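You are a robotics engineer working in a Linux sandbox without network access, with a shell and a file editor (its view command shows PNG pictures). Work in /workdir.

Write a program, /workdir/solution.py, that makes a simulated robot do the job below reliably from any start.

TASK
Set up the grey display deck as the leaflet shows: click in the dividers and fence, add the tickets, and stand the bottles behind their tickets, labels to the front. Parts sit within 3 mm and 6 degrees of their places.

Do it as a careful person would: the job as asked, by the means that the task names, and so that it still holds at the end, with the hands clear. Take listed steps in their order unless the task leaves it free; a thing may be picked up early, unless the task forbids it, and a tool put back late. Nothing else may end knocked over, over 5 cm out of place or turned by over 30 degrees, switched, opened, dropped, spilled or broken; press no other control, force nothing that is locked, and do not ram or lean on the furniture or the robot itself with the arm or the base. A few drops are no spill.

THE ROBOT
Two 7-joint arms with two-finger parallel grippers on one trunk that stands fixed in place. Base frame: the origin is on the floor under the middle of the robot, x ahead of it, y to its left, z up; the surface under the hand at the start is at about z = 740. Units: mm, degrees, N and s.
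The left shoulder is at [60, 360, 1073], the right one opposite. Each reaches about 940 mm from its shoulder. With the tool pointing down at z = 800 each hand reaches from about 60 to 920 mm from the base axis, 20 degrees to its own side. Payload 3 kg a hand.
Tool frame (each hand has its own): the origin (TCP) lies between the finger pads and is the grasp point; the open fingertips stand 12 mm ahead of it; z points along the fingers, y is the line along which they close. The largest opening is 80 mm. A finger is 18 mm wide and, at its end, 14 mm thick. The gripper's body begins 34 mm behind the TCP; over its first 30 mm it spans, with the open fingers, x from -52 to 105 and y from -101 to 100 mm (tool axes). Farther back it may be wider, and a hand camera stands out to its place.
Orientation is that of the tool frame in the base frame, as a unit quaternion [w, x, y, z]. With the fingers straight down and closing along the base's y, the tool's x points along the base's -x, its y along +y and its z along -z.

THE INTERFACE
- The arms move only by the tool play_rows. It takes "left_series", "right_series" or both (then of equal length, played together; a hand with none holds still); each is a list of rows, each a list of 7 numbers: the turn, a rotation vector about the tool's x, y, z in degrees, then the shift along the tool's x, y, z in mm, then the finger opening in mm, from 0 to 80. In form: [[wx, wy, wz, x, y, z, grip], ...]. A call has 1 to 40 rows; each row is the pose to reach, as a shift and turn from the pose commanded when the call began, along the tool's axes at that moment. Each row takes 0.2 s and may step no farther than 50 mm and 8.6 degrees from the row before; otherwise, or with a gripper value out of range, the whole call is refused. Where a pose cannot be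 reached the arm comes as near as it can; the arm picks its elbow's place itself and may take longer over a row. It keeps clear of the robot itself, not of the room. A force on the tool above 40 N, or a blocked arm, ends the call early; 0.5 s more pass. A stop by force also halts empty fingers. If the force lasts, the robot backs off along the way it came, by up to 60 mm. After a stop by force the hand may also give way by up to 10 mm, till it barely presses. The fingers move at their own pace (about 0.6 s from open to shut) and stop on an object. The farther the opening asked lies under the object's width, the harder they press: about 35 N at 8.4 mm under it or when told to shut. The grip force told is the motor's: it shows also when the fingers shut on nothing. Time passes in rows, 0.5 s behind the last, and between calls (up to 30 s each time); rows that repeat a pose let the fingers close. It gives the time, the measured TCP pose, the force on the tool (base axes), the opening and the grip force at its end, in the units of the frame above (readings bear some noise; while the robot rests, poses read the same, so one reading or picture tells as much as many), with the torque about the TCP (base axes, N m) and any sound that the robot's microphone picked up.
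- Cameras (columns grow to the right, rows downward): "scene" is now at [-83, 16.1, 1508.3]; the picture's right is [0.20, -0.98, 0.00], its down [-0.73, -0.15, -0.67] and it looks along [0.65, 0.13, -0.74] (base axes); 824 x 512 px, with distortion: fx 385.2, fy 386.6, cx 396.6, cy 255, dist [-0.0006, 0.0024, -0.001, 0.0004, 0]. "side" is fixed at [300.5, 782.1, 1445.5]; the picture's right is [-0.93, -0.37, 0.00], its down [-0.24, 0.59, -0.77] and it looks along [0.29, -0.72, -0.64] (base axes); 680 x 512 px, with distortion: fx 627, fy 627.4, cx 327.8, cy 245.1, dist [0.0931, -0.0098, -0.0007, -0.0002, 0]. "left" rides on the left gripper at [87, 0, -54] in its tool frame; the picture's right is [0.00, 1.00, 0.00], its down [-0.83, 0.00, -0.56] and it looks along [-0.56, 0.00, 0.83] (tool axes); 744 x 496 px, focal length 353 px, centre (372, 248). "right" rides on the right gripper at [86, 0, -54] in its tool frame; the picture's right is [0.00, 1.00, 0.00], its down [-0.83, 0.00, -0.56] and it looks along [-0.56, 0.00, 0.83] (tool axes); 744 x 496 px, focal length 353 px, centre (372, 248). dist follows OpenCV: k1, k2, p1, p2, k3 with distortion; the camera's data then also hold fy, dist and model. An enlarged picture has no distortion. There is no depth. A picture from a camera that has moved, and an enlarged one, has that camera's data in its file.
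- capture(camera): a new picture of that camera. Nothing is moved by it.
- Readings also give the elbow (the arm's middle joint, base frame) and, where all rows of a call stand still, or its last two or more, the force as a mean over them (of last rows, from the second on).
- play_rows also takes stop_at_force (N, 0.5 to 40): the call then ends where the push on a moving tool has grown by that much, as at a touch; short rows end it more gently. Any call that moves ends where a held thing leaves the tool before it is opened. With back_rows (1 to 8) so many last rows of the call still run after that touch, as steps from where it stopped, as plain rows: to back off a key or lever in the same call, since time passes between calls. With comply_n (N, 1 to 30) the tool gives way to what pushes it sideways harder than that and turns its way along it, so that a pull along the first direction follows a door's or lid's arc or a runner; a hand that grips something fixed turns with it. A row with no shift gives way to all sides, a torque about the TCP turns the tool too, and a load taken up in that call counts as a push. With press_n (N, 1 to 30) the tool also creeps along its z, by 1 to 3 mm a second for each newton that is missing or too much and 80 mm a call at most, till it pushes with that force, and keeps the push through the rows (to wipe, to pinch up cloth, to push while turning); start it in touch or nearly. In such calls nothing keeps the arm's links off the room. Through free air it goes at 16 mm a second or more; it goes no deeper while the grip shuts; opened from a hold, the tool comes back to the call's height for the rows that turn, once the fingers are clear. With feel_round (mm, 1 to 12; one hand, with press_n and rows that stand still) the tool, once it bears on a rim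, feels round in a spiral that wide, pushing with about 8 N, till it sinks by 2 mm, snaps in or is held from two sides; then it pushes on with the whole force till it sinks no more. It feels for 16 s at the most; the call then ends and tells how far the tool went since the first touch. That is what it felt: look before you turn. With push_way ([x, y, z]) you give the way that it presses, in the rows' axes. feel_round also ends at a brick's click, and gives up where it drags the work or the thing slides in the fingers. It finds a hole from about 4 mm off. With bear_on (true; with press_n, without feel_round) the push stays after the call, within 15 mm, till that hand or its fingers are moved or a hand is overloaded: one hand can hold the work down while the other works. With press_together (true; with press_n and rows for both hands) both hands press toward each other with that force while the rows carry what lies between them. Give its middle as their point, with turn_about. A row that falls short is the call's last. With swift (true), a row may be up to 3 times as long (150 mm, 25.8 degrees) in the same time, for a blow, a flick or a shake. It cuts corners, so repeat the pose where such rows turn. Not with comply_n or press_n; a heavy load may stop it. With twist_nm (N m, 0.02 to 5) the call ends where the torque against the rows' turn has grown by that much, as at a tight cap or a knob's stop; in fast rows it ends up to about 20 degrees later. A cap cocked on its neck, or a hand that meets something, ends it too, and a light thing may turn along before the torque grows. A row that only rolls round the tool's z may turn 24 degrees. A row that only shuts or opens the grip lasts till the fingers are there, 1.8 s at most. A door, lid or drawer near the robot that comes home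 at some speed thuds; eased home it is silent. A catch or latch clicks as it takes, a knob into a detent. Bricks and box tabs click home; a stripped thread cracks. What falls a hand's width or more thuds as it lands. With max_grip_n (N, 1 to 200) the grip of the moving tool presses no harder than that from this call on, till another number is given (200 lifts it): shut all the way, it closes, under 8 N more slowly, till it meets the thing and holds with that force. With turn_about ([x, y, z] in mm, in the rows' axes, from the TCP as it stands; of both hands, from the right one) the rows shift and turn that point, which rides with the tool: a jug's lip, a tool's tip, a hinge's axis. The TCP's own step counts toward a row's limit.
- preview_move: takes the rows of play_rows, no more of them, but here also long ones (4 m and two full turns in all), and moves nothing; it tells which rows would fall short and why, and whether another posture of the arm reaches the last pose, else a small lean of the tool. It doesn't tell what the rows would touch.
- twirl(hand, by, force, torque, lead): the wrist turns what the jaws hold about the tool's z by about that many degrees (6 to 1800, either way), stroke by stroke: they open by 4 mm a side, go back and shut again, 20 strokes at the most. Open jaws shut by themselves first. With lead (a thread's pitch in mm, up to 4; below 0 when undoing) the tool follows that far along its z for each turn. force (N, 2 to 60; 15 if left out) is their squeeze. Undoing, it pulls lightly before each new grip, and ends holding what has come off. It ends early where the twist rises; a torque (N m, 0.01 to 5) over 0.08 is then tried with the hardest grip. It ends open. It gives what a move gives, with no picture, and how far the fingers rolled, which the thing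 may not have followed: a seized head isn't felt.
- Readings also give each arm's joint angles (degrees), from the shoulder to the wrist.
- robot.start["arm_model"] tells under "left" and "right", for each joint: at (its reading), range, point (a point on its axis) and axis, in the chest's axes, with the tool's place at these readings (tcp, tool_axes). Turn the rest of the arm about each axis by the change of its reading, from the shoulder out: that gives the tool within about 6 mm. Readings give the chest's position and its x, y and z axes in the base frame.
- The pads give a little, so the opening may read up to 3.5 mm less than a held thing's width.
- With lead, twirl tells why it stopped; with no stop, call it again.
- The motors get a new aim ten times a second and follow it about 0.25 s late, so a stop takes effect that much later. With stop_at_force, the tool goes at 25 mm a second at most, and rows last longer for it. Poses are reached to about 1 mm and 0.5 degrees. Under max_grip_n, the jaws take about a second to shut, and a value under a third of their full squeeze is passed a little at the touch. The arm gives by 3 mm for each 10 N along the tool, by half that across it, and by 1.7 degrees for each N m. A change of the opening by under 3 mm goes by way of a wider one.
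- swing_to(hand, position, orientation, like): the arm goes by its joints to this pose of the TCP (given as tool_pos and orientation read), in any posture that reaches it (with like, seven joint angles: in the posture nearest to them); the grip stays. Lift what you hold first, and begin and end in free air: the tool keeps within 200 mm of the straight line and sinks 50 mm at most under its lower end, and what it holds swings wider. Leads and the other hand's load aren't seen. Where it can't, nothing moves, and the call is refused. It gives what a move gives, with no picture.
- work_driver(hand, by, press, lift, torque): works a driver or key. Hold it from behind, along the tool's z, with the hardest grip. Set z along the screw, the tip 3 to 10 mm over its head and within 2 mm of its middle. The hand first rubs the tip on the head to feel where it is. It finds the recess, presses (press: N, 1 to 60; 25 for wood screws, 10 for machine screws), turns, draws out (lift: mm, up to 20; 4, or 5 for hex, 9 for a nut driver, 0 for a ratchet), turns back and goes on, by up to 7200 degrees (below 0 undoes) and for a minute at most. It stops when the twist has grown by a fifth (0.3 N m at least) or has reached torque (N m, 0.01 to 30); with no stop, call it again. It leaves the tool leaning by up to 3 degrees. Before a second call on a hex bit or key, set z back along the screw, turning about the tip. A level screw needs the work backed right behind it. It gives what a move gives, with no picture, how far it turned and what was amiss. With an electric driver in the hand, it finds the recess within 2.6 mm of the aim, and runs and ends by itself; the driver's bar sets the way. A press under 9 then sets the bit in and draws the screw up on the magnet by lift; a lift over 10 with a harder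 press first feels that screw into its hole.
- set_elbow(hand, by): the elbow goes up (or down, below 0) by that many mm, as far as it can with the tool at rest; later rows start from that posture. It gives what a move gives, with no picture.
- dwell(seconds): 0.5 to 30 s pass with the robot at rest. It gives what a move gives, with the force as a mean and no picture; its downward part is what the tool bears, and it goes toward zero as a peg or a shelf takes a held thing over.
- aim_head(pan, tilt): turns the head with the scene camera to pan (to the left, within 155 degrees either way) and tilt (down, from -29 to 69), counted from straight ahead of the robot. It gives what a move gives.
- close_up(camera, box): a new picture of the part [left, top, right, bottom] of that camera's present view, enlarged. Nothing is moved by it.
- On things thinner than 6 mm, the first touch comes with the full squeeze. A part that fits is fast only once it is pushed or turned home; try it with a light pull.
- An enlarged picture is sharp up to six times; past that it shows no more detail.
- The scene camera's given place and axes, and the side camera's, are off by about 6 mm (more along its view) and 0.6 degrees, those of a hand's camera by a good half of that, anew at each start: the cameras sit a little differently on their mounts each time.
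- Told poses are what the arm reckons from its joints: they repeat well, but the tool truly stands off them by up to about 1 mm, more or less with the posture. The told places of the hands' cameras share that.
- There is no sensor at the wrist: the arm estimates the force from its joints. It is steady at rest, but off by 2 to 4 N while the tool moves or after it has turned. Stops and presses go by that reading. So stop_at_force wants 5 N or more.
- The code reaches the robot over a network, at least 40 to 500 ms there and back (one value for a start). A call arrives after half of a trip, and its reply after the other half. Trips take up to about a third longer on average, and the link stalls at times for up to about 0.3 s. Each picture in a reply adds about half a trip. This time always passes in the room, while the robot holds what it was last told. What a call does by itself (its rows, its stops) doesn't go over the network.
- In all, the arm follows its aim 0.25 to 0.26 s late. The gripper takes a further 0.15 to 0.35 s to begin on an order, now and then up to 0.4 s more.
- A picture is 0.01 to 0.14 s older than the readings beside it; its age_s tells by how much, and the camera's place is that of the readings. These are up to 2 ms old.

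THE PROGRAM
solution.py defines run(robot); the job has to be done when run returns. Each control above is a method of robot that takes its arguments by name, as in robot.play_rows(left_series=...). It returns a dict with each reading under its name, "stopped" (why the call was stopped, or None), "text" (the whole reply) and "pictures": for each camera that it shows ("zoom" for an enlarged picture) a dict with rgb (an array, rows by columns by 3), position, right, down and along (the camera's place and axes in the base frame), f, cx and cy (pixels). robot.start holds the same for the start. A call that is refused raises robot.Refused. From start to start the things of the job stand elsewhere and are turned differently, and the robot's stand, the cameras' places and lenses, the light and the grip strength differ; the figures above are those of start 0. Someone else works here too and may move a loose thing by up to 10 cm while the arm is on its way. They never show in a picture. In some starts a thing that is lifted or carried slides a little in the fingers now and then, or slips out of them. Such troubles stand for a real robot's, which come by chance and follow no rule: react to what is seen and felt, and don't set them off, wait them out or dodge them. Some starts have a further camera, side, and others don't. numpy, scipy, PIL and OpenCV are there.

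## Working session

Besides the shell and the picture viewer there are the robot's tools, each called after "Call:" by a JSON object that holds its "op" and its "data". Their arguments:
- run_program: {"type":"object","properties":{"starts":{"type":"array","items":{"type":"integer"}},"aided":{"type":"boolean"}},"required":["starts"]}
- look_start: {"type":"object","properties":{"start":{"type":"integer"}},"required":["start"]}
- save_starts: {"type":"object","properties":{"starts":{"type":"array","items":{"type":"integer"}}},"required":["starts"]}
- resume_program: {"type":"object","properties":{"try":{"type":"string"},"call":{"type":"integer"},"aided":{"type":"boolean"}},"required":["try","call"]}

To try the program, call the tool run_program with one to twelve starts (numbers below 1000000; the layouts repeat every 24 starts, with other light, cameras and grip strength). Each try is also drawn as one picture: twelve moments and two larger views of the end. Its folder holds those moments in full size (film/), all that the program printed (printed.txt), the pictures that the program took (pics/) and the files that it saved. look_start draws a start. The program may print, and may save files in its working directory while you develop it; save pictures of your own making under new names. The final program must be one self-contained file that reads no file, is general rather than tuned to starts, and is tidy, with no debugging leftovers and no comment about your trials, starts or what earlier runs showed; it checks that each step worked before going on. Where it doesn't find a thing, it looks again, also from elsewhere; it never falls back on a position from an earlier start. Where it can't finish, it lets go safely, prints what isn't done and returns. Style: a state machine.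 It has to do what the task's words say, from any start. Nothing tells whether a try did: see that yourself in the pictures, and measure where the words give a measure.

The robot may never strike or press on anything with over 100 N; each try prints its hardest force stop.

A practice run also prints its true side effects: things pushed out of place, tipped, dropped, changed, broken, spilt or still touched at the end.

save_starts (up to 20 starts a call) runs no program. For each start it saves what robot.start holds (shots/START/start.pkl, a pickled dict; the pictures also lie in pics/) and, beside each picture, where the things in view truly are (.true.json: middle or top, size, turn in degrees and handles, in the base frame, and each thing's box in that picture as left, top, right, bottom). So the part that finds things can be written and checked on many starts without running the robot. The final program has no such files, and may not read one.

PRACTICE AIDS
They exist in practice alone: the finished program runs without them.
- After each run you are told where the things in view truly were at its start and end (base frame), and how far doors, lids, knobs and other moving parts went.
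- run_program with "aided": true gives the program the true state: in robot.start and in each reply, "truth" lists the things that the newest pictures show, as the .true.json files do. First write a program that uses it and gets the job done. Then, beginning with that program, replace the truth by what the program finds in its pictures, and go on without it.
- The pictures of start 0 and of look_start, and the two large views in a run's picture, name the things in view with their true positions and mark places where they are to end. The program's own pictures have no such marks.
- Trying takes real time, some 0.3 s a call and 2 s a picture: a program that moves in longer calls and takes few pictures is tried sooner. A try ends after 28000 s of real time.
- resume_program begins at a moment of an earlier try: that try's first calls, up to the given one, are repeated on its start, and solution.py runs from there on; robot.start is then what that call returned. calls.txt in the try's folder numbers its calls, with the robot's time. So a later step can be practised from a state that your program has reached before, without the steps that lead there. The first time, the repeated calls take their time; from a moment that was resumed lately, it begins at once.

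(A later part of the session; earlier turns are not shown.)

```bash
cd /workdir; ls; ls src tmp bak; wc -l src/*; cat runs/011_start0/printed.txt
```

```text
bak
build.sh
pics
runs
shots
solution.py
src
start0
tmp
bak:
01

src:
a_geometry.py
b_shapes.py
c_vision.py
cc_colours.py
d_kinematics.py
dd_world.py
e_arm.py
f_find.py
g_search.py
h_facing.py
i_plan.py
j_job.py

tmp:
a.py
b.py
c.py
col.pkl
col.py
col2.py
common.py
crops.py
d.py
dbg.py
deckfit.py
ds.py
e.py
exp1.py
exp2.py
exp3.py
exp_lib.py
m1.png
m2.png
m3.png
mont.py
ov.py
ov0.png
ov1.png
sol.py
t_bottle.py
t_bottle2.py
t_face.py
t_hand.py
t_leaf.py
t_plan.py
t_plan2.py
t_search.py
tr.py
   96 src/a_geometry.py
  214 src/b_shapes.py
  198 src/c_vision.py
   49 src/cc_colours.py
   73 src/d_kinematics.py
   84 src/dd_world.py
  230 src/e_arm.py
   86 src/f_find.py
  138 src/g_search.py
   86 src/h_facing.py
  149 src/i_plan.py
  336 src/j_job.py
 1739 total
67 floor 757.7 [-3.8  2.   7.4]
69 deck [588.2  50.2 757.7   0.    0.    0. ] [ 0.3 -0.7  0. ]
75 anchor [1. 1. 1.]
  guess whitener bottle 1.62 0.74 [438. -45. 762.]
  guess whitener bottle 1.54 0.69 [625. 314. 763.]
  guess pine bottle 1.13 0.72 [597. 242. 761.]
  guess pine bottle 1.11 0.64 [623. 404. 763.]
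  guess rose bottle 1.01 0.62 [756. 236. 811.]
  guess fence 0.90 0.92 [ 588. -245.  755.]
  guess rose ticket 0.84 0.85 [564. 151. 759.]
  guess rose bottle 0.84 0.84 [795. 380. 763.]
  guess whitener ticket 0.78 0.80 [520. -68. 758.]
  guess divider 0.74 0.78 [ 719. -121.  768.]
  guess pine ticket 0.72 0.88 [504.  94. 758.]
  guess divider 0.65 0.85 [ 706. -177.  769.]
75 == the right divider right cost 0.6 grasp [ 0.  0. 50.] tilt 0 to [704.7  14.9 749.7] -180
112  sight 0.98 [ 0.3 -0.1  0.1  0.   0.  -0.2]
113  sight 0.98 [-1.   0.6  0.1  0.   0.   0.1]
117  gap 3.5 [ 0.2 -0.1  0.3]
122   deck 0.98 [-0.3  0.   0.5  0.  -0.1 -0.1]
122   hold 0.98 [ 0.9 -0.2  0.6 -0.   0.5 -0.1] [0.98, 0.96]
125   deck 0.97 [-0.2 -0.1  0.7  0.  -0.1 -0.1]
125   hold 0.94 [-0.5 -0.   0.  -0.  -1.9 -0. ] [0.97, 0.84]
129   aim [-0.7  0.3 11.5] [ 0.3 -0.2  0.2]
130   lowered False 1.8 [-0.7  0.7  1.5] False
133   pressed 0.3 [-5.4 -5.6 19.4] True
136   inspect 0.94 0.87 [-0.   0.3  0.4  0.   0.1 -0. ] 
136 == the left divider right cost 1.1 grasp [ 0.  0. 50.] tilt 0 to [704.7  85.6 749.7] -180
140  sight 0.96 [ 0.5 -0.5  0.1  0.   0.   0.1]
141  sight 0.98 [ 0.1  0.3  0.1  0.   0.  -0. ]
144  gap 3.5 [-0.  -0.5  1.1]
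150   deck 0.91 [ 0.2 -0.9  0.7  0.1  0.  -0.1]
150   hold 0.88 [-0.9 -0.7  3.7  0.   3.3  0. ] [0.95, 0.74]
153   deck 0.91 [-0.4 -0.6  0.6  0.   0.  -0.2]
153   hold 0.85 [ 1.2 -0.3 -2.5 -0.1 -2.2  0. ] [0.97, 0.65]
155   aim [-0.  -0.4 10.7] [0.  0.  0.1]
157   lowered False 2.3 [-0.2 -1.2  3.4] False
159   pressed 1.2 [-18.  -11.8  20.4] True
163   inspect 0.95 0.98 [ 0.4  0.   1.6 -0.  -0.4 -0. ] 
163 == the fence right cost 1.5 grasp [ 0.  0. 29.] tilt 0 to [630.2  50.2 749.7] -90
169  sight 0.94 [-0.6 -0.4 -0.   0.   0.   0. ]
171  sight 1.00 [-1.7 -0.1 -0.   0.   0.   0. ]
174  gap 3.4 [-0.3 -0.6 -0.7]
181   deck 0.99 [-0.7  0.7  0.5  0.  -0.   0. ]
181   hold 0.98 [ 2.6  0.1  0.6  0.2 -0.4 -0.1] [1.0, 0.97]
184   deck 0.87 [-0.7  0.3  0.6 -0.  -0.   0.1]
184   hold 0.97 [-0.5  0.1 -0.3 -0.1 -0.  -0. ] [0.99, 0.95]
187   aim [-0.3 -0.2 11.6] [ 0.6 -0.3  0.1]
189   lowered False 0.9 [ 1.4 -0.4  2.6] False
191   pressed 0.1 [-3.7 -5.2 20.8] True
194   inspect 0.93 0.92 [-0.1  0.1  0.1 -0.   0.4  0. ] 
194 == the rose ticket right cost 3.4 grasp [ 0.  0. 35.] tilt 0 to [601.3 -20.6 749.7] -90
199  sight 0.96 [-0.6  0.1  0.1  0.   0.  -0.1]
200  sight 0.98 [-0.   0.   0.1  0.   0.   0.1]
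203  gap 3.4 [ 0.  -0.5  0.2]
208   deck 0.99 [-0.5  0.3  1.   0.1 -0.1  0.2]
208   hold 0.92 [ 0.1 -0.3  1.5 -0.2  0.4 -0.2] [0.98, 0.8]
211   deck 0.96 [-0.7  0.4  0.8  0.  -0.1  0.2]
211   hold 0.95 [-0.2  0.4 -2.2 -0.1 -0.2  0.1] [0.94, 0.96]
214   aim [ 0.3  0.4 10.9] [-0.2  0.  -0. ]
216   lowered False -0.0 [0.4 0.2 1.5] False
218   pressed -0.2 [-5.6 -4.2 19.8] False
221   inspect 0.98 0.97 [-0.4  0.3  0.6 -0.   0.9  0. ] 
221 == the pine ticket right cost 1.8 grasp [ 0.  0. 30.] tilt 0 to [601.2 120.9 749.7] -90
224  sight 0.90 [-1.5 -0.1 -0.   0.   0.  -0.2]
226  sight 0.98 [-0.5  0.2  0.   0.   0.   0. ]
229  gap 3.5 [ 0.4  0.7 -0.3]
233   deck 0.98 [-0.3  0.5  0.6  0.  -0.  -0. ]
233   hold 0.93 [ 2.  -0.3 -0.2 -0.  -1.8  0. ] [0.97, 0.8]
235   deck 0.99 [-0.3  0.7  0.6  0.  -0.1 -0. ]
235   hold 0.97 [-0.7 -0.   0.4 -0.1  1.4 -0.2] [0.96, 0.94]
237   aim [-0.5 -0.  10.9] [ 0.1 -0.3  0.1]
239   lowered False 0.4 [-0.2 -0.5  0.5] False
241   pressed -0.5 [-4.9 -7.  19.1] False
244   inspect 0.95 0.98 [-0.1  0.4 -1.1  0.  -0.1 -0. ] 
244 == the whitener ticket left cost 1.9 grasp [ 0.  0. 30.] tilt 0 to [601.2  50.2 749.7] -90
257  sight 0.95 [ 0.6  0.6 -0.   0.   0.   0.1]
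258  sight 0.96 [ 0.3  0.1  0.   0.   0.  -0.3]
261  gap 3.5 [-0.4 -0.3 -0.2]
268   deck 0.95 [-1.   0.   0.4  0.  -0.   0.1]
268   hold 0.96 [ 0.6  0.1 -0.5 -0.  -0.9  0. ] [0.99, 0.86]
270   deck 0.86 [-0.9 -0.1  0.4  0.  -0.   0.1]
270   hold 0.99 [-0.6  0.2  1.   0.1  1.9  0.1] [0.99, 0.93]
272   aim [ 0.2  0.2 11.3] [-0.2 -0.2  0.1]
274   lowered False 0.4 [-1.   2.7  0.2] False
276   pressed -0.2 [-6.4  4.4 20.3] False
280   inspect 0.95 0.99 [ 0.4  0.4 -0.1  0.  -0.8 -0. ] 
280 == the back rose bottle left cost 2.3 grasp [  0.   0. 137.] tilt 0 to [729.3 -20.5 757.7] -180
292  sight 0.75 [-0.3 -1.2  0.2  0.   0.  -0. ]
293  sight 0.72 [-0.1  0.  -0.   0.   0.  -0. ]
297  gap 26.6 [-0.7  0.5  0.3]
306   deck 0.93 [-0.5  0.6  0.3  0.  -0.   0. ]
306   label 0.0
306   hold 0.84 [-0.8  1.8 -0.2  0.3  0.7  0. ] [0.79, 0.84]
310   deck 0.92 [-0.3  0.6  0.1  0.1  0.   0.1]
310   label 0.0
310   hold 0.73 [ 0.1 -0.  -0.1  0.1 -0.3 -0. ] [0.82, 0.62]
312   aim [-0.3  0.2  3.4] [ 0.2 -0.  -0.2]
313   set False 0.2 [-1.3  0.7  0.1]
317   inspect 0.95 0.73 [-0.5 -0.3  0.   0.   0.   0. ] 0.0
317 == the back whitener bottle right cost 4.1 grasp [ 2.7 -1.3 68. ] tilt 90 to [ 463.3 -124.9  739.7] 0
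332  sight 0.95 [ 1.6 -1.   0.3 -0.8 -1.   0. ]
333  sight 0.93 [ 0.5 -0.2 -0.2 -0.1 -0.1  0. ]
338  gap 45.6 [-0.3 -0.1 -0.6]
346   hold 0.93 [ 0.5 -0.9 -1.   0.3 -0.1  0. ] [0.92]
350   set False -0.9 [-0.4  1.2 -0.9]
353 == the back whitener bottle left cost 0.4 grasp [  0.   0. 137.] tilt 0 to [729.2  50.3 757.7] -180
353 approach: there is no clear way for the right hand
```

```bash
cd /workdir; mkdir -p bak/02 && cp src/* bak/02/; cat src/a_geometry.py src/b_shapes.py src/d_kinematics.py src/dd_world.py
```

```text
import itertools
from dataclasses import dataclass, field
from functools import cache, cached_property

import cv2
import numpy as np
from scipy.spatial import cKDTree
from scipy.spatial.transform import Rotation

# ----------------------------------------------------------------------------
# Geometry (mm and degrees throughout)
# ----------------------------------------------------------------------------

X, Y, Z = np.eye(3)


def turn(vector):
    """Rotation matrix of a rotation vector in degrees."""
    return cv2.Rodrigues(np.radians(np.asarray(vector, float)))[0]


def turn_vector(matrix):
    return Rotation.from_matrix(matrix).as_rotvec(degrees=True)


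def unit(v):
    v = np.asarray(v, float)
    return v / np.maximum(np.linalg.norm(v, axis=-1, keepdims=True), 1e-9)


def wrap(angle, period=360.0):
    return (angle + period / 2) % period - period / 2


def heading(v):
    return float(np.degrees(np.arctan2(v[1], v[0])))


def angle_between(a, b):
    return float(np.degrees(np.arccos(np.clip(unit(a) @ unit(b), -1, 1))))


class Pose:
    """A frame: its origin p and its axes, the columns of R."""

    def __init__(self, p=(0, 0, 0), R=np.eye(3)):
        self.p, self.R = np.array(p, float), np.array(R, float)

    @staticmethod
    def level(x, y, z, yaw=0.0):
        return Pose((x, y, z), turn(Z * yaw))

    @staticmethod
    def of(six):
        return Pose(six[:3], turn(six[3:]))

    def __matmul__(self, other):
        return Pose(self.place(other.p), self.R @ other.R)

    def inverse(self):
        return Pose(-self.p @ self.R, self.R.T)

    def place(self, points):
        return np.asarray(points) @ self.R.T + self.p

    def local(self, points):
        return (np.asarray(points) - self.p) @ self.R

    def shifted(self, by):
        return Pose(self.p + by, self.R)

    def six(self):
        return np.r_[self.p, turn_vector(self.R)]

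    @property
    def yaw(self):
        return heading(self.R[:, 0])

    @property
    def lean(self):
        return angle_between(self.R[:, 2], Z)


HALF_TURN = Pose.level(0, 0, 0, 180)


def solve(residuals, start, rounds=4):
    """Gauss-Newton steps on a function that returns weighted residuals."""
    x = np.array(start, float)
    for _ in range(rounds):
        r = residuals(x)
        jacobian = np.column_stack([(residuals(x + 1e-3 * e) - r) / 1e-3 for e in np.eye(len(x))])
        x -= np.linalg.lstsq(jacobian, r, rcond=None)[0]
    return x


# ----------------------------------------------------------------------------
# Shapes of the kit
# ----------------------------------------------------------------------------

def box_distance(points, boxes):
    """Signed distance to a union of boxes, each given as (low corner, high corner)."""
    best = np.inf
    for low, high in boxes:
        d = np.maximum(np.subtract(low, points), np.subtract(points, high))
        best = np.minimum(best, np.linalg.norm(np.maximum(d, 0), axis=-1) + np.minimum(d.max(-1), 0))
    return best


def trace(corners, spacing, closed=False):
    """Points along a polyline, each followed by its direction."""
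    corners = np.array(corners, float)
    ends = np.roll(corners, -1, 0) if closed else corners[1:]
    rows = []
    for a, b in zip(corners, ends):
        n = max(1, round(np.linalg.norm(b - a) / spacing))
        rows += [np.r_[a + (b - a) * (i + 0.5) / n, unit(b - a)] for i in range(n)]
    return np.array(rows)


def rectangle(x0, x1, y0, y1, z, spacing):
    return trace([(x0, y0, z), (x1, y0, z), (x1, y1, z), (x0, y1, z)], spacing, closed=True)


class BoxShape:
    """A body made of boxes, with sample points on its sharp edges."""
    boxes, lines = [], None

    def distance(self, points):
        return box_distance(points, self.boxes)

    def edges(self, eye):
        return self.lines[:, :3], self.lines[:, 3:]

    @cached_property
    def skin(self):
        """Points on its surface, for keeping clear of it."""
        return self.lines[:, :3]

    @cached_property
    def hulls(self):
        """The corners of convex pieces that make it up."""
        return [lattice(*zip(*box)) for box in self.boxes]

    @cached_property
    def bounds(self):
        corners = np.array(self.boxes, float)
        return corners[:, 0].min(0), corners[:, 1].max(0)


def lattice(*axes):
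    return np.array(list(itertools.product(*axes)), float)


class DeckShape(BoxShape):
    """Origin: middle of the front edge of the floor; x runs to the back, y to the left."""
    HEIGHT, HALF_WIDTH, DEPTH, WALL = 18.0, 112.0, 187.0, 5.6
    SIDE_START, SIDE_HEIGHT, BACK_HEIGHT = 50.4, 32.0, 52.0
    TICKET_X, FENCE_X, DIVIDER_X, LANE, PLAY = 13.0, 42.0, 116.5, 70.75, 0.5
    FRONT_ROW_X, BACK_ROW_X = 84.0, 141.0

    def __init__(self):
        w, back, wall = self.HALF_WIDTH, self.DEPTH - self.WALL, self.WALL
        self.boxes = [((0, -w, -self.HEIGHT), (self.DEPTH, w, 0)),
                      ((back, -w, 0), (self.DEPTH, w, self.BACK_HEIGHT)),
                      ((self.SIDE_START, -w, 0), (back, wall - w, self.SIDE_HEIGHT)),
                      ((self.SIDE_START, w - wall, 0), (back, w, self.SIDE_HEIGHT))]
        slots = [(self.TICKET_X, k * self.LANE, 6, 25) for k in (-1, 0, 1)]
        slots += [(self.FENCE_X, 0, 6, 100)] + [(self.DIVIDER_X, k * self.LANE / 2, 60, 6) for k in (-1, 1)]
        lines = [rectangle(x - a - self.PLAY, x + a + self.PLAY, y - b - self.PLAY, y + b + self.PLAY, 0, 5)
                 for x, y, a, b in slots]
        lines.append(trace([(self.SIDE_START, -w, 0), (0, -w, 0), (0, w, 0), (self.SIDE_START, w, 0)], 5))
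        lines += [rectangle(low[0], high[0], low[1], high[1], high[2], 8) for low, high in self.boxes[1:]]
        self.lines = np.vstack(lines)


class LeafletShape(BoxShape):
    """Origin under the middle of its lower edge; the sheet leans back, toward x."""
    WIDTH, HEIGHT, SHEET = 420.0, 299.0, Pose((0, 0, 4.5), turn(Y * 29.7))

    def __init__(self):
        w, h = self.WIDTH / 2, self.HEIGHT
        self.lines = trace(self.SHEET.place([(0, -w, 0), (0, w, 0), (0, w, h), (0, -w, h)]), 10, closed=True)
        self.boxes = [((0, -w, 0), (h * 0.6, w, h * 0.88))]
        self.hulls = [np.vstack([self.lines[:, :3], lattice([0, 170], (-w, w), [0])])]

    def distance(self, points):
        w = self.WIDTH / 2
        return box_distance(self.SHEET.local(points), [((0, -w, 0), (3, w, self.HEIGHT))])

    @cached_property
    def skin(self):
        w = self.WIDTH / 2
        stand = lattice(np.arange(60, 181, 20), (-w, w), np.arange(0, 81, 20))
        return np.vstack([self.SHEET.place(lattice([0], np.linspace(-w, w, 22), np.linspace(0, self.HEIGHT, 16))),
                          stand])


class PlateShape(BoxShape):
    """A thin plate on a wider foot. Origin under its middle; x runs along it, z up."""
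    FOOT_WIDTH, FOOT_HEIGHT, THICKNESS = 12.0, 8.0, 4.0

    def __init__(self, length, height, back_radius, front_radius):
        self.length, self.height = length, height
        a, b, t, foot = length / 2, self.FOOT_WIDTH / 2, self.THICKNESS / 2, self.FOOT_HEIGHT
        self.boxes = [((-a, -b, 0), (a, b, foot)),
                      ((-a, -t, 0), (a - front_radius, t, height)),
                      ((-a, -t, 0), (a - 0.3 * front_radius, t, height - 0.3 * front_radius)),
                      ((-a, -t, 0), (a, t, height - front_radius))]
        arc = np.radians(np.linspace(0, 90, 6))
        outline = [(-a, foot)]
        outline += [(-a + back_radius * (1 - np.cos(s)), height - back_radius * (1 - np.sin(s))) for s in arc]
        outline += [(a - front_radius * (1 - np.sin(s)), height - front_radius * (1 - np.cos(s))) for s in arc]
        outline += [(a, foot)]
        spacing = 2 + length / 80
        lines = [trace([(x, y, z) for x, z in outline], spacing) for y in (-t, t)]
        lines += [rectangle(-a, a, -b, b, foot, spacing)]
        lines += [trace([(x, y, 1), (x, y, foot)], spacing) for x in (-a, a) for y in (-b, b)]
        self.lines = np.vstack(lines)
        along = np.arange(2 - a, a, 2)
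        self.ridges = np.vstack([lattice(along, (-t, t), [height]), lattice(along, (-b, b), [4])])
        self.rests = [Pose()]


class BottleShape:
    """Origin in the middle of its base, z up its axis, x toward the middle of its label."""
    RADIUS, CAP_RADIUS, CAP_START, height = 24.0, 13.7, 126.5, 142.0
    LABEL_SPAN, MARK_HEIGHT = 216.0, 67.7
    BODY = np.array([(0, 20.0), (5, 24.0), (93, 24.1), (100, 22.4), (107, 20.4), (111, 17.7),
                     (115, 14.0), (119, 10.6), (126.5, 10.6)])
    bounds = np.array([-24.0, -24, 0]), np.array([24.0, 24, 142])
    rests = [Pose(), Pose((-71, 0, 23), turn(Y * 90) @ turn(Z * 180))]     # standing, and lying

    @cached_property
    def skin(self):
        z, a = lattice([0, *range(5, 127, 11), 134, 142], np.radians(np.arange(0, 360, 24))).T
        return np.column_stack([self.radius(z) * np.cos(a), self.radius(z) * np.sin(a), z])

    @cached_property
    def hulls(self):
        return [self.skin]

    def radius(self, z):
        return np.where(z > self.CAP_START, self.CAP_RADIUS, np.interp(z, *self.BODY.T))

    def distance(self, points):
        z = points[..., 2]
        radial = np.hypot(points[..., 0], points[..., 1]) - self.radius(z)
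        axial = np.maximum(-z, z - self.height)
        return np.hypot(np.maximum(radial, 0), np.maximum(axial, 0)) + np.minimum(np.maximum(radial, axial), 0)

    def edges(self, eye):
        """Its contour as seen from the eye, and the rims of its cap and base."""
        z = np.r_[np.arange(7, 119, 3.0), np.arange(128.5, 141, 2.0)]
        r, slope = self.radius(z), self.radius(z + 0.5) - self.radius(z - 0.5)
        cosine = (r + slope * (eye[2] - z)) / max(np.hypot(eye[0], eye[1]), 1.0)
        z, r, slope, cosine = (a[np.abs(cosine) < 0.97] for a in (z, r, slope, cosine))
        points, ways = [], []
        for side in (-1, 1):
            a = np.arctan2(eye[1], eye[0]) + side * np.arccos(cosine)
            points.append(np.column_stack([r * np.cos(a), r * np.sin(a), z]))
            ways.append(unit(np.column_stack([slope * np.cos(a), slope * np.sin(a), np.ones_like(a)])))
        a = np.radians(np.arange(0, 360, 10))
        ring = np.column_stack([np.cos(a), np.sin(a), 0 * a])
        for radius, level, slopes in ((self.CAP_RADIUS - 0.5, self.height + 0.3, None), (self.CAP_RADIUS, self.CAP_START, None),
                                      (20.0, 0, (0.8, 1e3)), (self.RADIUS, 5, (0, 0.8))):
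            rim, keep = ring * radius + Z * level, np.ones(len(a), bool)
            if slopes:
                facing = [((eye - rim) * (ring - s * Z)).sum(1) > 0 for s in slopes]
                keep = facing[0] != facing[1]
            points.append(rim[keep])
            ways.append(np.cross(Z, ring)[keep])
        return np.vstack(points), np.vstack(ways)


class HandShape(BoxShape):
    """The fingers, and unless left out the gripper's body, camera and wrist, in the tool frame."""
    TIP = 12.0
    BODY = [((-23, -101, -170), (23, 101, -34)), ((-52, -20, -84), (-23, 20, -41)),
            ((68, -20, -80), (105, 20, -41)), ((23, -12, -100), (68, 12, -56)), ((-46, -46, -250), (46, 46, -100))]

    def __init__(self, opening, body=True):
        self.boxes = list(self.BODY) if body else []
        for x, thickness, z0, z1 in ((9, 14, -6, self.TIP), (10, 20, -17, -6), (11, 26, -34, -17)):
            inner, outer = opening / 2, opening / 2 + thickness
            self.boxes += [((-x, inner, z0), (x, outer, z1)), ((-x, -outer, z0), (x, -inner, z1))]

    @cached_property
    def skin(self):
        return np.vstack(self.hulls)


def hand(opening, body=True):
    return hand_shape(round(opening), body)


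hand_shape = cache(HandShape)
DECK, LEAFLET, BOTTLE = DeckShape(), LeafletShape(), BottleShape()
DIVIDER, FENCE, TICKET = PlateShape(120, 58, 4, 14), PlateShape(200, 32, 5, 5), PlateShape(50, 38, 1, 1)


def middle(shape, pose):
    return pose.place(np.mean(shape.bounds, axis=0))


def corners(shape, pose, margin=0.0):
    low, high = shape.bounds
    return pose.place(lattice(*zip(low - margin, high + margin)))


# ----------------------------------------------------------------------------
# Kinematics of an arm
# ----------------------------------------------------------------------------

class Chain:
    """Forward and inverse kinematics for many postures at once."""
    MARGINS = np.array([8, 8, 8, 12, 10, 8, 12])     # kept from the joints' limits
    EASE = np.array([10, 10, 10, 15, 10, 10, 10])    # a joint feels strained this near to them

    def __init__(self, model, chest):
        self.at = np.array(model["at"], float)
        self.low = np.array(model["range"])[:, 0] + self.MARGINS
        self.high = np.array(model["range"])[:, 1] - self.MARGINS
        self.low[3] = max(self.low[3], 42.0)         # the elbow is never planned straighter
        self.points = chest.place(model["point"])
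        self.axes = unit(model["axis"]) @ chest.R.T
        self.tool = chest @ Pose(model["tcp"], Rotation.from_matrix(np.transpose(model["tool_axes"])).as_matrix())

    def forward(self, q):
        """Tool positions and axes, and each joint's point and axis, for postures q."""
        R, t = np.broadcast_to(np.eye(3), (len(q), 3, 3)), np.zeros((len(q), 3))
        points, axes = [], []
        for point, axis, angle in zip(self.points, self.axes, np.radians(q - self.at).T):
            points.append(R @ point + t)
            axes.append(R @ axis)
            k = np.cross(np.eye(3), axis)
            R = R @ (np.eye(3) + np.sin(angle)[:, None, None] * k + (1 - np.cos(angle))[:, None, None] * (k @ k))
            t = points[-1] - R @ point
        return R @ self.tool.p + t, R @ self.tool.R, np.stack(points, 1), np.stack(axes, 1)

    def inward(self, point):
        """The level direction from a point to the shoulder."""
        return unit((self.points[0] - point) * (1, 1, 0))

    def inverse(self, poses, like=None):
        """For each pose the easiest posture, or the one near like, and its strain: infinite out of reach."""
        p, R = np.array([pose.p for pose in poses]), np.array([pose.R for pose in poses])
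        if like is not None:
            return self.converge(p, R, np.broadcast_to(like, (len(p), 7)))
        swivels = (0,) if min(pose.lean for pose in poses) > 140 else (-70, 0, 70)
        seeds = lattice(swivels, np.linspace(self.low[6], self.high[6], 7)[1::2])
        p, R = np.repeat(p, len(seeds), 0), np.repeat(R, len(seeds), 0)
        q = np.tile([0.0, 15, 10, 110, 0, 70, 0], (len(p), 1))
        q[:, 0] = self.axes[0, 2] * np.degrees(np.arctan2(*(p - self.points[0])[:, 1::-1].T)) - 10
        q[:, [4, 6]] = np.tile(seeds, (len(poses), 1))
        q, strain = self.converge(p, R, q)
        best = strain.reshape(len(poses), -1).argmin(1) + len(seeds) * np.arange(len(poses))
        return q[best], strain[best]

    def converge(self, p, R, q):
        for step in range(24):
            tcp, axes_now, points, axes = self.forward(q)
            spin = Rotation.from_matrix(R @ axes_now.transpose(0, 2, 1)).as_rotvec()
            error = np.hstack([(p - tcp) / 300, spin])
            J = np.concatenate([np.cross(axes, tcp[:, None] - points) / 300, axes], 2).transpose(0, 2, 1)
            settle = np.zeros_like(q)
            settle[:, 2] = np.radians(10 - q[:, 2]) * (0.3 if step < 17 else 0)
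            wanted = error[..., None] - J @ settle[..., None]
            change = J.transpose(0, 2, 1) @ np.linalg.solve(J @ J.transpose(0, 2, 1) + 0.003 * np.eye(6), wanted)
            change = np.degrees(change[..., 0] + settle)
            change /= np.maximum(np.abs(change).max(1, keepdims=True) / 25, 1)
            q = np.clip(q + change, self.low - 1, self.high + 1)
        room = np.minimum(q - self.low, self.high - q)
        strain = 2 * np.exp(-room / self.EASE).sum(1) + (q[:, 4] / 60) ** 2 + ((q[:, 2] - 10) / 40) ** 2
        strain[(np.abs(error).max(1) > 0.004) | (room.min(1) < 0)] = np.inf
        return q, strain

    def balls(self, q):
        """Centres of balls that cover the forearm and wrist in one posture."""
        points = self.forward(np.array([q], float))[2][0]
        return np.vstack([np.linspace(points[3], points[4], 6), (points[4] + points[6]) / 2])


# ----------------------------------------------------------------------------
# The parts, and what is known about the table
# ----------------------------------------------------------------------------

class Trouble(Exception):
    """A step did not work out."""


@dataclass(eq=False)
class Kind:
    name: str
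    shape: object
    paints: list     # pairs of a material and points inside the shape that it covers


def plate_kind(name, shape, material):
    a = shape.length / 2 - 6
    return Kind(name, shape, [(material, lattice(np.linspace(-a, a, 9), [0], (4, shape.height - 2)))])


def bottle_kind(name, body, label, cap):
    def rings(radius, *heights):
        return np.array([radius * way + Z * z for z in heights for way in (X, Y, -X, -Y)])
    return Kind(name, BOTTLE, [(body, rings(18, 10, 96)), (label, rings(12, 50)), (cap, rings(8, 135))])


DIVIDER_KIND = plate_kind("divider", DIVIDER, "white")
FENCE_KIND = plate_kind("fence", FENCE, "blue")
TICKET_KINDS = {product: plate_kind(f"{product} ticket", TICKET, material) for product, material in
                (("pine", "khaki"), ("whitener", "green"), ("rose", "pink"))}
BOTTLE_KINDS = {"pine": bottle_kind("pine bottle", "brown", "cream", "white"),
                "whitener": bottle_kind("whitener bottle", "white", "green", "yellow"),
                "rose": bottle_kind("rose bottle", "red", "white", "black")}


@dataclass(eq=False)
class Thing:
    kind: Kind
    pose: Pose
    sure: float = 1.0     # of which way it faces

    @property
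    def shape(self):
        return self.kind.shape


class World:
    def __init__(self, table):
        self.table, self.deck, self.leaflet, self.map = table, None, None, None
        self.loose, self.placed = [], []

    def bodies(self, without=None):
        """Each known obstacle as (shape, pose)."""
        fixed = [(shape, pose) for shape, pose in ((DECK, self.deck), (LEAFLET, self.leaflet)) if pose]
        return fixed + [(t.shape, t.pose) for t in self.loose + self.placed if t is not without]

    def obstacles(self, without=None):
        return Obstacles(self.table, self.bodies(without))


class Obstacles:
    def __init__(self, table, bodies):
        self.table = table
        self.points = np.vstack([np.zeros((0, 3))] + [pose.place(shape.skin) for shape, pose in bodies])

    def distance(self, shape, pose):
        """From a shape to the nearest obstacle, up to 40 mm."""
        low, high = shape.bounds
        local = pose.local(self.points)
        return shape.distance(local[((local > low - 40) & (local < high + 40)).all(1)]).min(initial=40.0)

    def height(self, shape, pose):
        """Of a shape's lowest point over the table."""
        return pose.place(shape.skin)[:, 2].min() - self.table

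    def room(self, shape, pose):
        return min(self.distance(shape, pose), self.height(shape, pose))

    def room_for_arm(self, chain, q):
        balls = chain.balls(q)
        nearest = np.linalg.norm(self.points[:, None] - balls, axis=2).min(initial=500)
        return min(nearest, balls[:, 2].min() - self.table) - 68
```

```bash
cd /workdir; cat src/e_arm.py
```

```text
# ----------------------------------------------------------------------------
# Cameras and arms
# ----------------------------------------------------------------------------

DOWN = np.diag([-1.0, 1.0, -1.0])     # fingers straight down, camera on the robot's side


def pointing_down(position, yaw=0.0, tilt=0.0):
    """A tool pose; a positive tilt swings the fingers away from the camera's side."""
    return Pose(position, turn(Z * yaw) @ turn(-Y * tilt) @ DOWN)


def between(a, b, share):
    return Pose(a.p + share * (b.p - a.p), a.R @ turn(share * turn_vector(a.R.T @ b.R)))


def steps_between(a, b, step_mm, step_deg):
    return max(np.linalg.norm(b.p - a.p) / step_mm, np.linalg.norm(turn_vector(a.R.T @ b.R)) / step_deg, 1e-6)


def paced(path, step_mm, step_deg):
    """Poses along a path of waypoints, starting and ending gently, no farther apart than the steps."""
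    marks = np.cumsum([0] + [steps_between(a, b, step_mm, step_deg) for a, b in zip(path, path[1:])])
    count, speeds = 0, np.zeros(0)
    while speeds.sum() < marks[-1]:
        count += 1
        speeds = np.minimum(0.34 * np.minimum(np.arange(count, 0, -1), np.arange(1, count + 1)), 1)
    poses = []
    for s in np.cumsum(speeds) * marks[-1] / speeds.sum():
        i = min(np.searchsorted(marks, s), len(path) - 1)
        poses.append(between(path[i - 1], path[i], (s - marks[i - 1]) / (marks[i] - marks[i - 1])))
    return poses


class Link:
    """The robot, with its newest readings."""

    def __init__(self, robot):
        self.robot, self.readings = robot, dict(robot.start)

    def __call__(self, control, **arguments):
        reply = getattr(self.robot, control)(**arguments)
        self.readings.update(reply)
        return reply


class Camera:
    def __init__(self, link, name, picture):
        self.link, self.name, self.mount = link, name, Mount()
        self.lens = View(picture, self.mount)

    def look(self, points=None, eye=None, blockers=()):
        """A new picture, enlarged to just show these points if any are given."""
        if points is None:
            self.lens = View(self.link("capture", camera=self.name)["pictures"][self.name], self.mount, blockers)
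            return self.lens
        size = self.lens.size
        uv = np.clip(self.lens.project(points, eye), 0, size)
        half = np.clip((np.ptp(uv, axis=0) / size).max(), 1 / 5.5, 0.98) * size / 2
        centre = np.clip((uv.min(0) + uv.max(0)) / 2, half, size - half)
        box = [int(round(v)) for v in (*(centre - half), *(centre + half))]
        return View(self.link("close_up", camera=self.name, box=box)["pictures"]["zoom"], self.mount, blockers)


class Arm:
    def __init__(self, link, world, side):
        self.link, self.world, self.side = link, world, side
        self.sign = 1 if side == "left" else -1
        start = link.readings
        chest = Pose(start["chest position"], np.transpose(start["chest axes"]))
        self.chain = Chain(start["arm_model"][side], chest)
        self.camera = Camera(link, side, start["pictures"][side])
        self.bracket = self.pose.inverse() @ self.camera.lens.told     # the camera's told place on the tool
        self.opening = 80.0
        self.held, self.hold = None, None     # the thing in the fingers, and its pose in the tool frame

    def reading(self, name):
        return np.array(self.link.readings[f"{self.side}_{name}"], float)

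    @property
    def pose(self):
        w, *xyz = self.reading("orientation")
        return Pose(self.reading("tool_pos"), Rotation.from_quat([*xyz, w]).as_matrix())

    @property
    def joints(self):
        return self.reading("joint angles")

    @property
    def gap(self):
        return float(self.reading("finger_gap"))

    def look(self, points=None):
        eye = self.pose @ self.bracket @ self.camera.mount.error
        return self.camera.look(points, eye, [(hand(self.gap, body=False), self.pose)])

    def play(self, steps, **options):
        """Play poses given relative to the tool as it stands."""
        rows = [[*map(float, turn_vector(s.R)), *map(float, s.p), self.opening] for s in steps]
        return self.link("play_rows", **{f"{self.side}_series": rows}, **options)

    def move(self, *legs, step_mm=45.0, step_deg=8.0, **options):
        """Go along legs, each a pose or a list of waypoints; gives the reply of the last call."""
        poses = [self.pose]
        for leg in legs:
            poses += paced([poses[-1], *(leg if isinstance(leg, list) else [leg])], step_mm, step_deg)
        for i in range(0, len(poses) - 1, 40):
            rows = poses[i + 1:i + 41]
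            reply = self.play([poses[i].inverse() @ pose for pose in rows], **options)
            if reply["stopped"] or not self.at(rows[-1], 12, 4):
                break
        return reply

    def creep(self, goal, force, step_mm=4.5):
        """Go slowly to the goal, or till the tool meets this force; tells whether it met it."""
        start = self.pose
        count = int(np.ceil(steps_between(start, goal, step_mm, 2.0)))
        rows = [start.inverse() @ between(start, goal, (i + 1) / count) for i in range(count)]
        return bool(self.play(rows, stop_at_force=force)["stopped"])

    def press(self, force, rows, **options):
        """Push straight down with this force for so many rows."""
        return self.play([Pose()] * rows, press_n=force, push_way=(-Z @ self.pose.R).tolist(), **options)

    def grip(self, opening, **options):
        self.opening = float(opening)
        return self.play([Pose()], **options)

    def swing(self, pose, like):
        x, y, z, w = Rotation.from_matrix(pose.R).as_quat().tolist()
        return self.link("swing_to", hand=self.side, position=pose.p.tolist(), orientation=[w, x, y, z],
                         like=like.tolist())

    def at(self, pose, mm=3.0, degrees=2.0):
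        return steps_between(self.pose, pose, mm, degrees) < 1

    def room(self, obstacles, pose, posture):
        """How far hand, load and forearm stay from everything in this pose."""
        bodies = [(hand(max(self.gap, self.opening)), pose)]
        bodies += [(self.held.shape, pose @ self.hold)] if self.held else []
        return min([obstacles.room(*body) for body in bodies] + [obstacles.room_for_arm(self.chain, posture)])

    def ladder(self, obstacles, pose, posture, levels):
        """Clear poses and postures over a pose, one for each level, drawn in where reach runs out."""
        pulls, inward = np.arange(0, 240, 12), self.chain.inward(pose.p)
        least = min(self.room(obstacles, pose, posture) - 1.5, 10)
        rungs = [(pose, posture)] * int((levels <= pose.p[2]).sum())
        poses = [Pose((*pose.p[:2], level), pose.R).shifted(pull * inward)
                 for level in levels[len(rungs):] for pull in pulls]
        if poses:
            postures, strains = self.chain.inverse(poses, posture)
            costs = strains.reshape(-1, len(pulls)) + pulls / 12
            for row, cost in enumerate(costs):
                i = row * len(pulls) + cost.argmin()
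                if not np.isfinite(cost.min()) or self.room(obstacles, poses[i], postures[i]) < least:
                    break
                rungs.append((poses[i], postures[i]))
        return rungs

    def route(self, goal, posture):
        """Legs that lead up, across by the joints and down to the goal, as low as clears everything."""
        start, obstacles = self.pose, self.world.obstacles(without=self.held)
        here = self.chain.inverse([start], self.joints)
        here = here[0][0] if np.isfinite(here[1][0]) else self.joints
        levels = min(start.p[2], goal.p[2]) + np.arange(0, 480, 20)
        up, down = self.ladder(obstacles, start, here, levels), self.ladder(obstacles, goal, posture, levels)
        for i in range(len(levels)):
            rise, fall = up[:i + 1], down[:i + 1]
            (a, qa), (b, qb) = rise[-1], fall[-1]
            shares = np.linspace(0, 1, 3 + int(max(np.abs(qb - qa).max() / 5, np.linalg.norm(b.p - a.p) / 20)))
            postures = qa + shares[:, None] * (qb - qa)
            way = [Pose(p, R) for p, R in zip(*self.chain.forward(postures)[:2])]
            way = [between(pose @ way[0].inverse() @ a, pose @ way[-1].inverse() @ b, s)
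                   for pose, s in zip(way, shares)]
            if all(self.room(obstacles, pose, q) > 20 for pose, q in zip(way, postures)):
                return [pose for pose, _ in rise], way, [pose for pose, _ in fall[::-1]]
        raise Trouble(f"there is no clear way for the {self.side} hand")

    def travel(self, goal):
        """Go to the goal through free air."""
        (posture,), (strain,) = self.chain.inverse([goal])
        if not np.isfinite(strain):
            raise Trouble(f"the {self.side} hand cannot reach there")
        for _ in range(3):
            rise, way, fall = self.route(goal, posture)
            reply = self.move(rise, way, fall, step_mm=38.0 if self.held else 48.0)
            if not reply["stopped"] and not self.at(goal, 12, 4):
                print("SHORT", self.side, reply["text"][:300], goal.six(), self.pose.six(), posture, self.joints)
                reply = self.swing(way[-1], self.chain.inverse([way[-1]], posture)[0][0])
                reply = reply if reply["stopped"] else self.move(fall)
            if reply["stopped"]:
                raise Trouble(f"the {self.side} arm was stopped: {reply['stopped']}")
            if self.at(goal, 12, 4):
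                if not self.at(goal, 2.0, 0.7):
                    self.move(goal)
                return
        raise Trouble(f"the {self.side} hand did not get there")

    def park(self):
        """Out to its own side, where it hides nothing from the head."""
        goal = pointing_down((370, 540 * self.sign, self.world.table + 370), -20 * self.sign)
        if not self.at(goal, 10, 5):
            self.travel(goal)

    def easiest(self, options, room=22):
        """Of (cost, pose) options, the reachable and clear one that costs and strains least."""
        postures, strains = self.chain.inverse([pose for _, pose in options])
        obstacles, costs = self.world.obstacles(without=self.held), strains + [cost for cost, _ in options]
        for i in np.argsort(costs)[:np.isfinite(costs).sum()]:
            if self.room(obstacles, options[i][1], postures[i]) > room:
                return options[i][1]
        return None

    def look_from(self, target, distance, yaws, points=None):
        """Go where the camera has the target before it and take a picture; None if there is no such place."""
        pose = self.vantage(target, distance, yaws)
        if pose is not None:
            self.travel(pose)
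            return self.look(points)

    def vantage(self, target, distance, yaws, above_axis=13.0):
        """An easy pose from which the camera has the target a little above the middle of its picture."""
        sight, options = self.bracket.R @ turn(X * above_axis) @ Z, []
        for (rank, yaw), tilt, pull in itertools.product(enumerate(yaws), (0, 10, -10, 20, -20, 30), (0, 40, 80)):
            R = pointing_down(target, yaw, tilt).R
            place = target + pull * self.chain.inward(target) - R @ (distance * sight + self.bracket.p)
            options.append((0.3 * rank + abs(tilt) / 15 + pull / 30, Pose(place, R)))
        return self.easiest(options)
```

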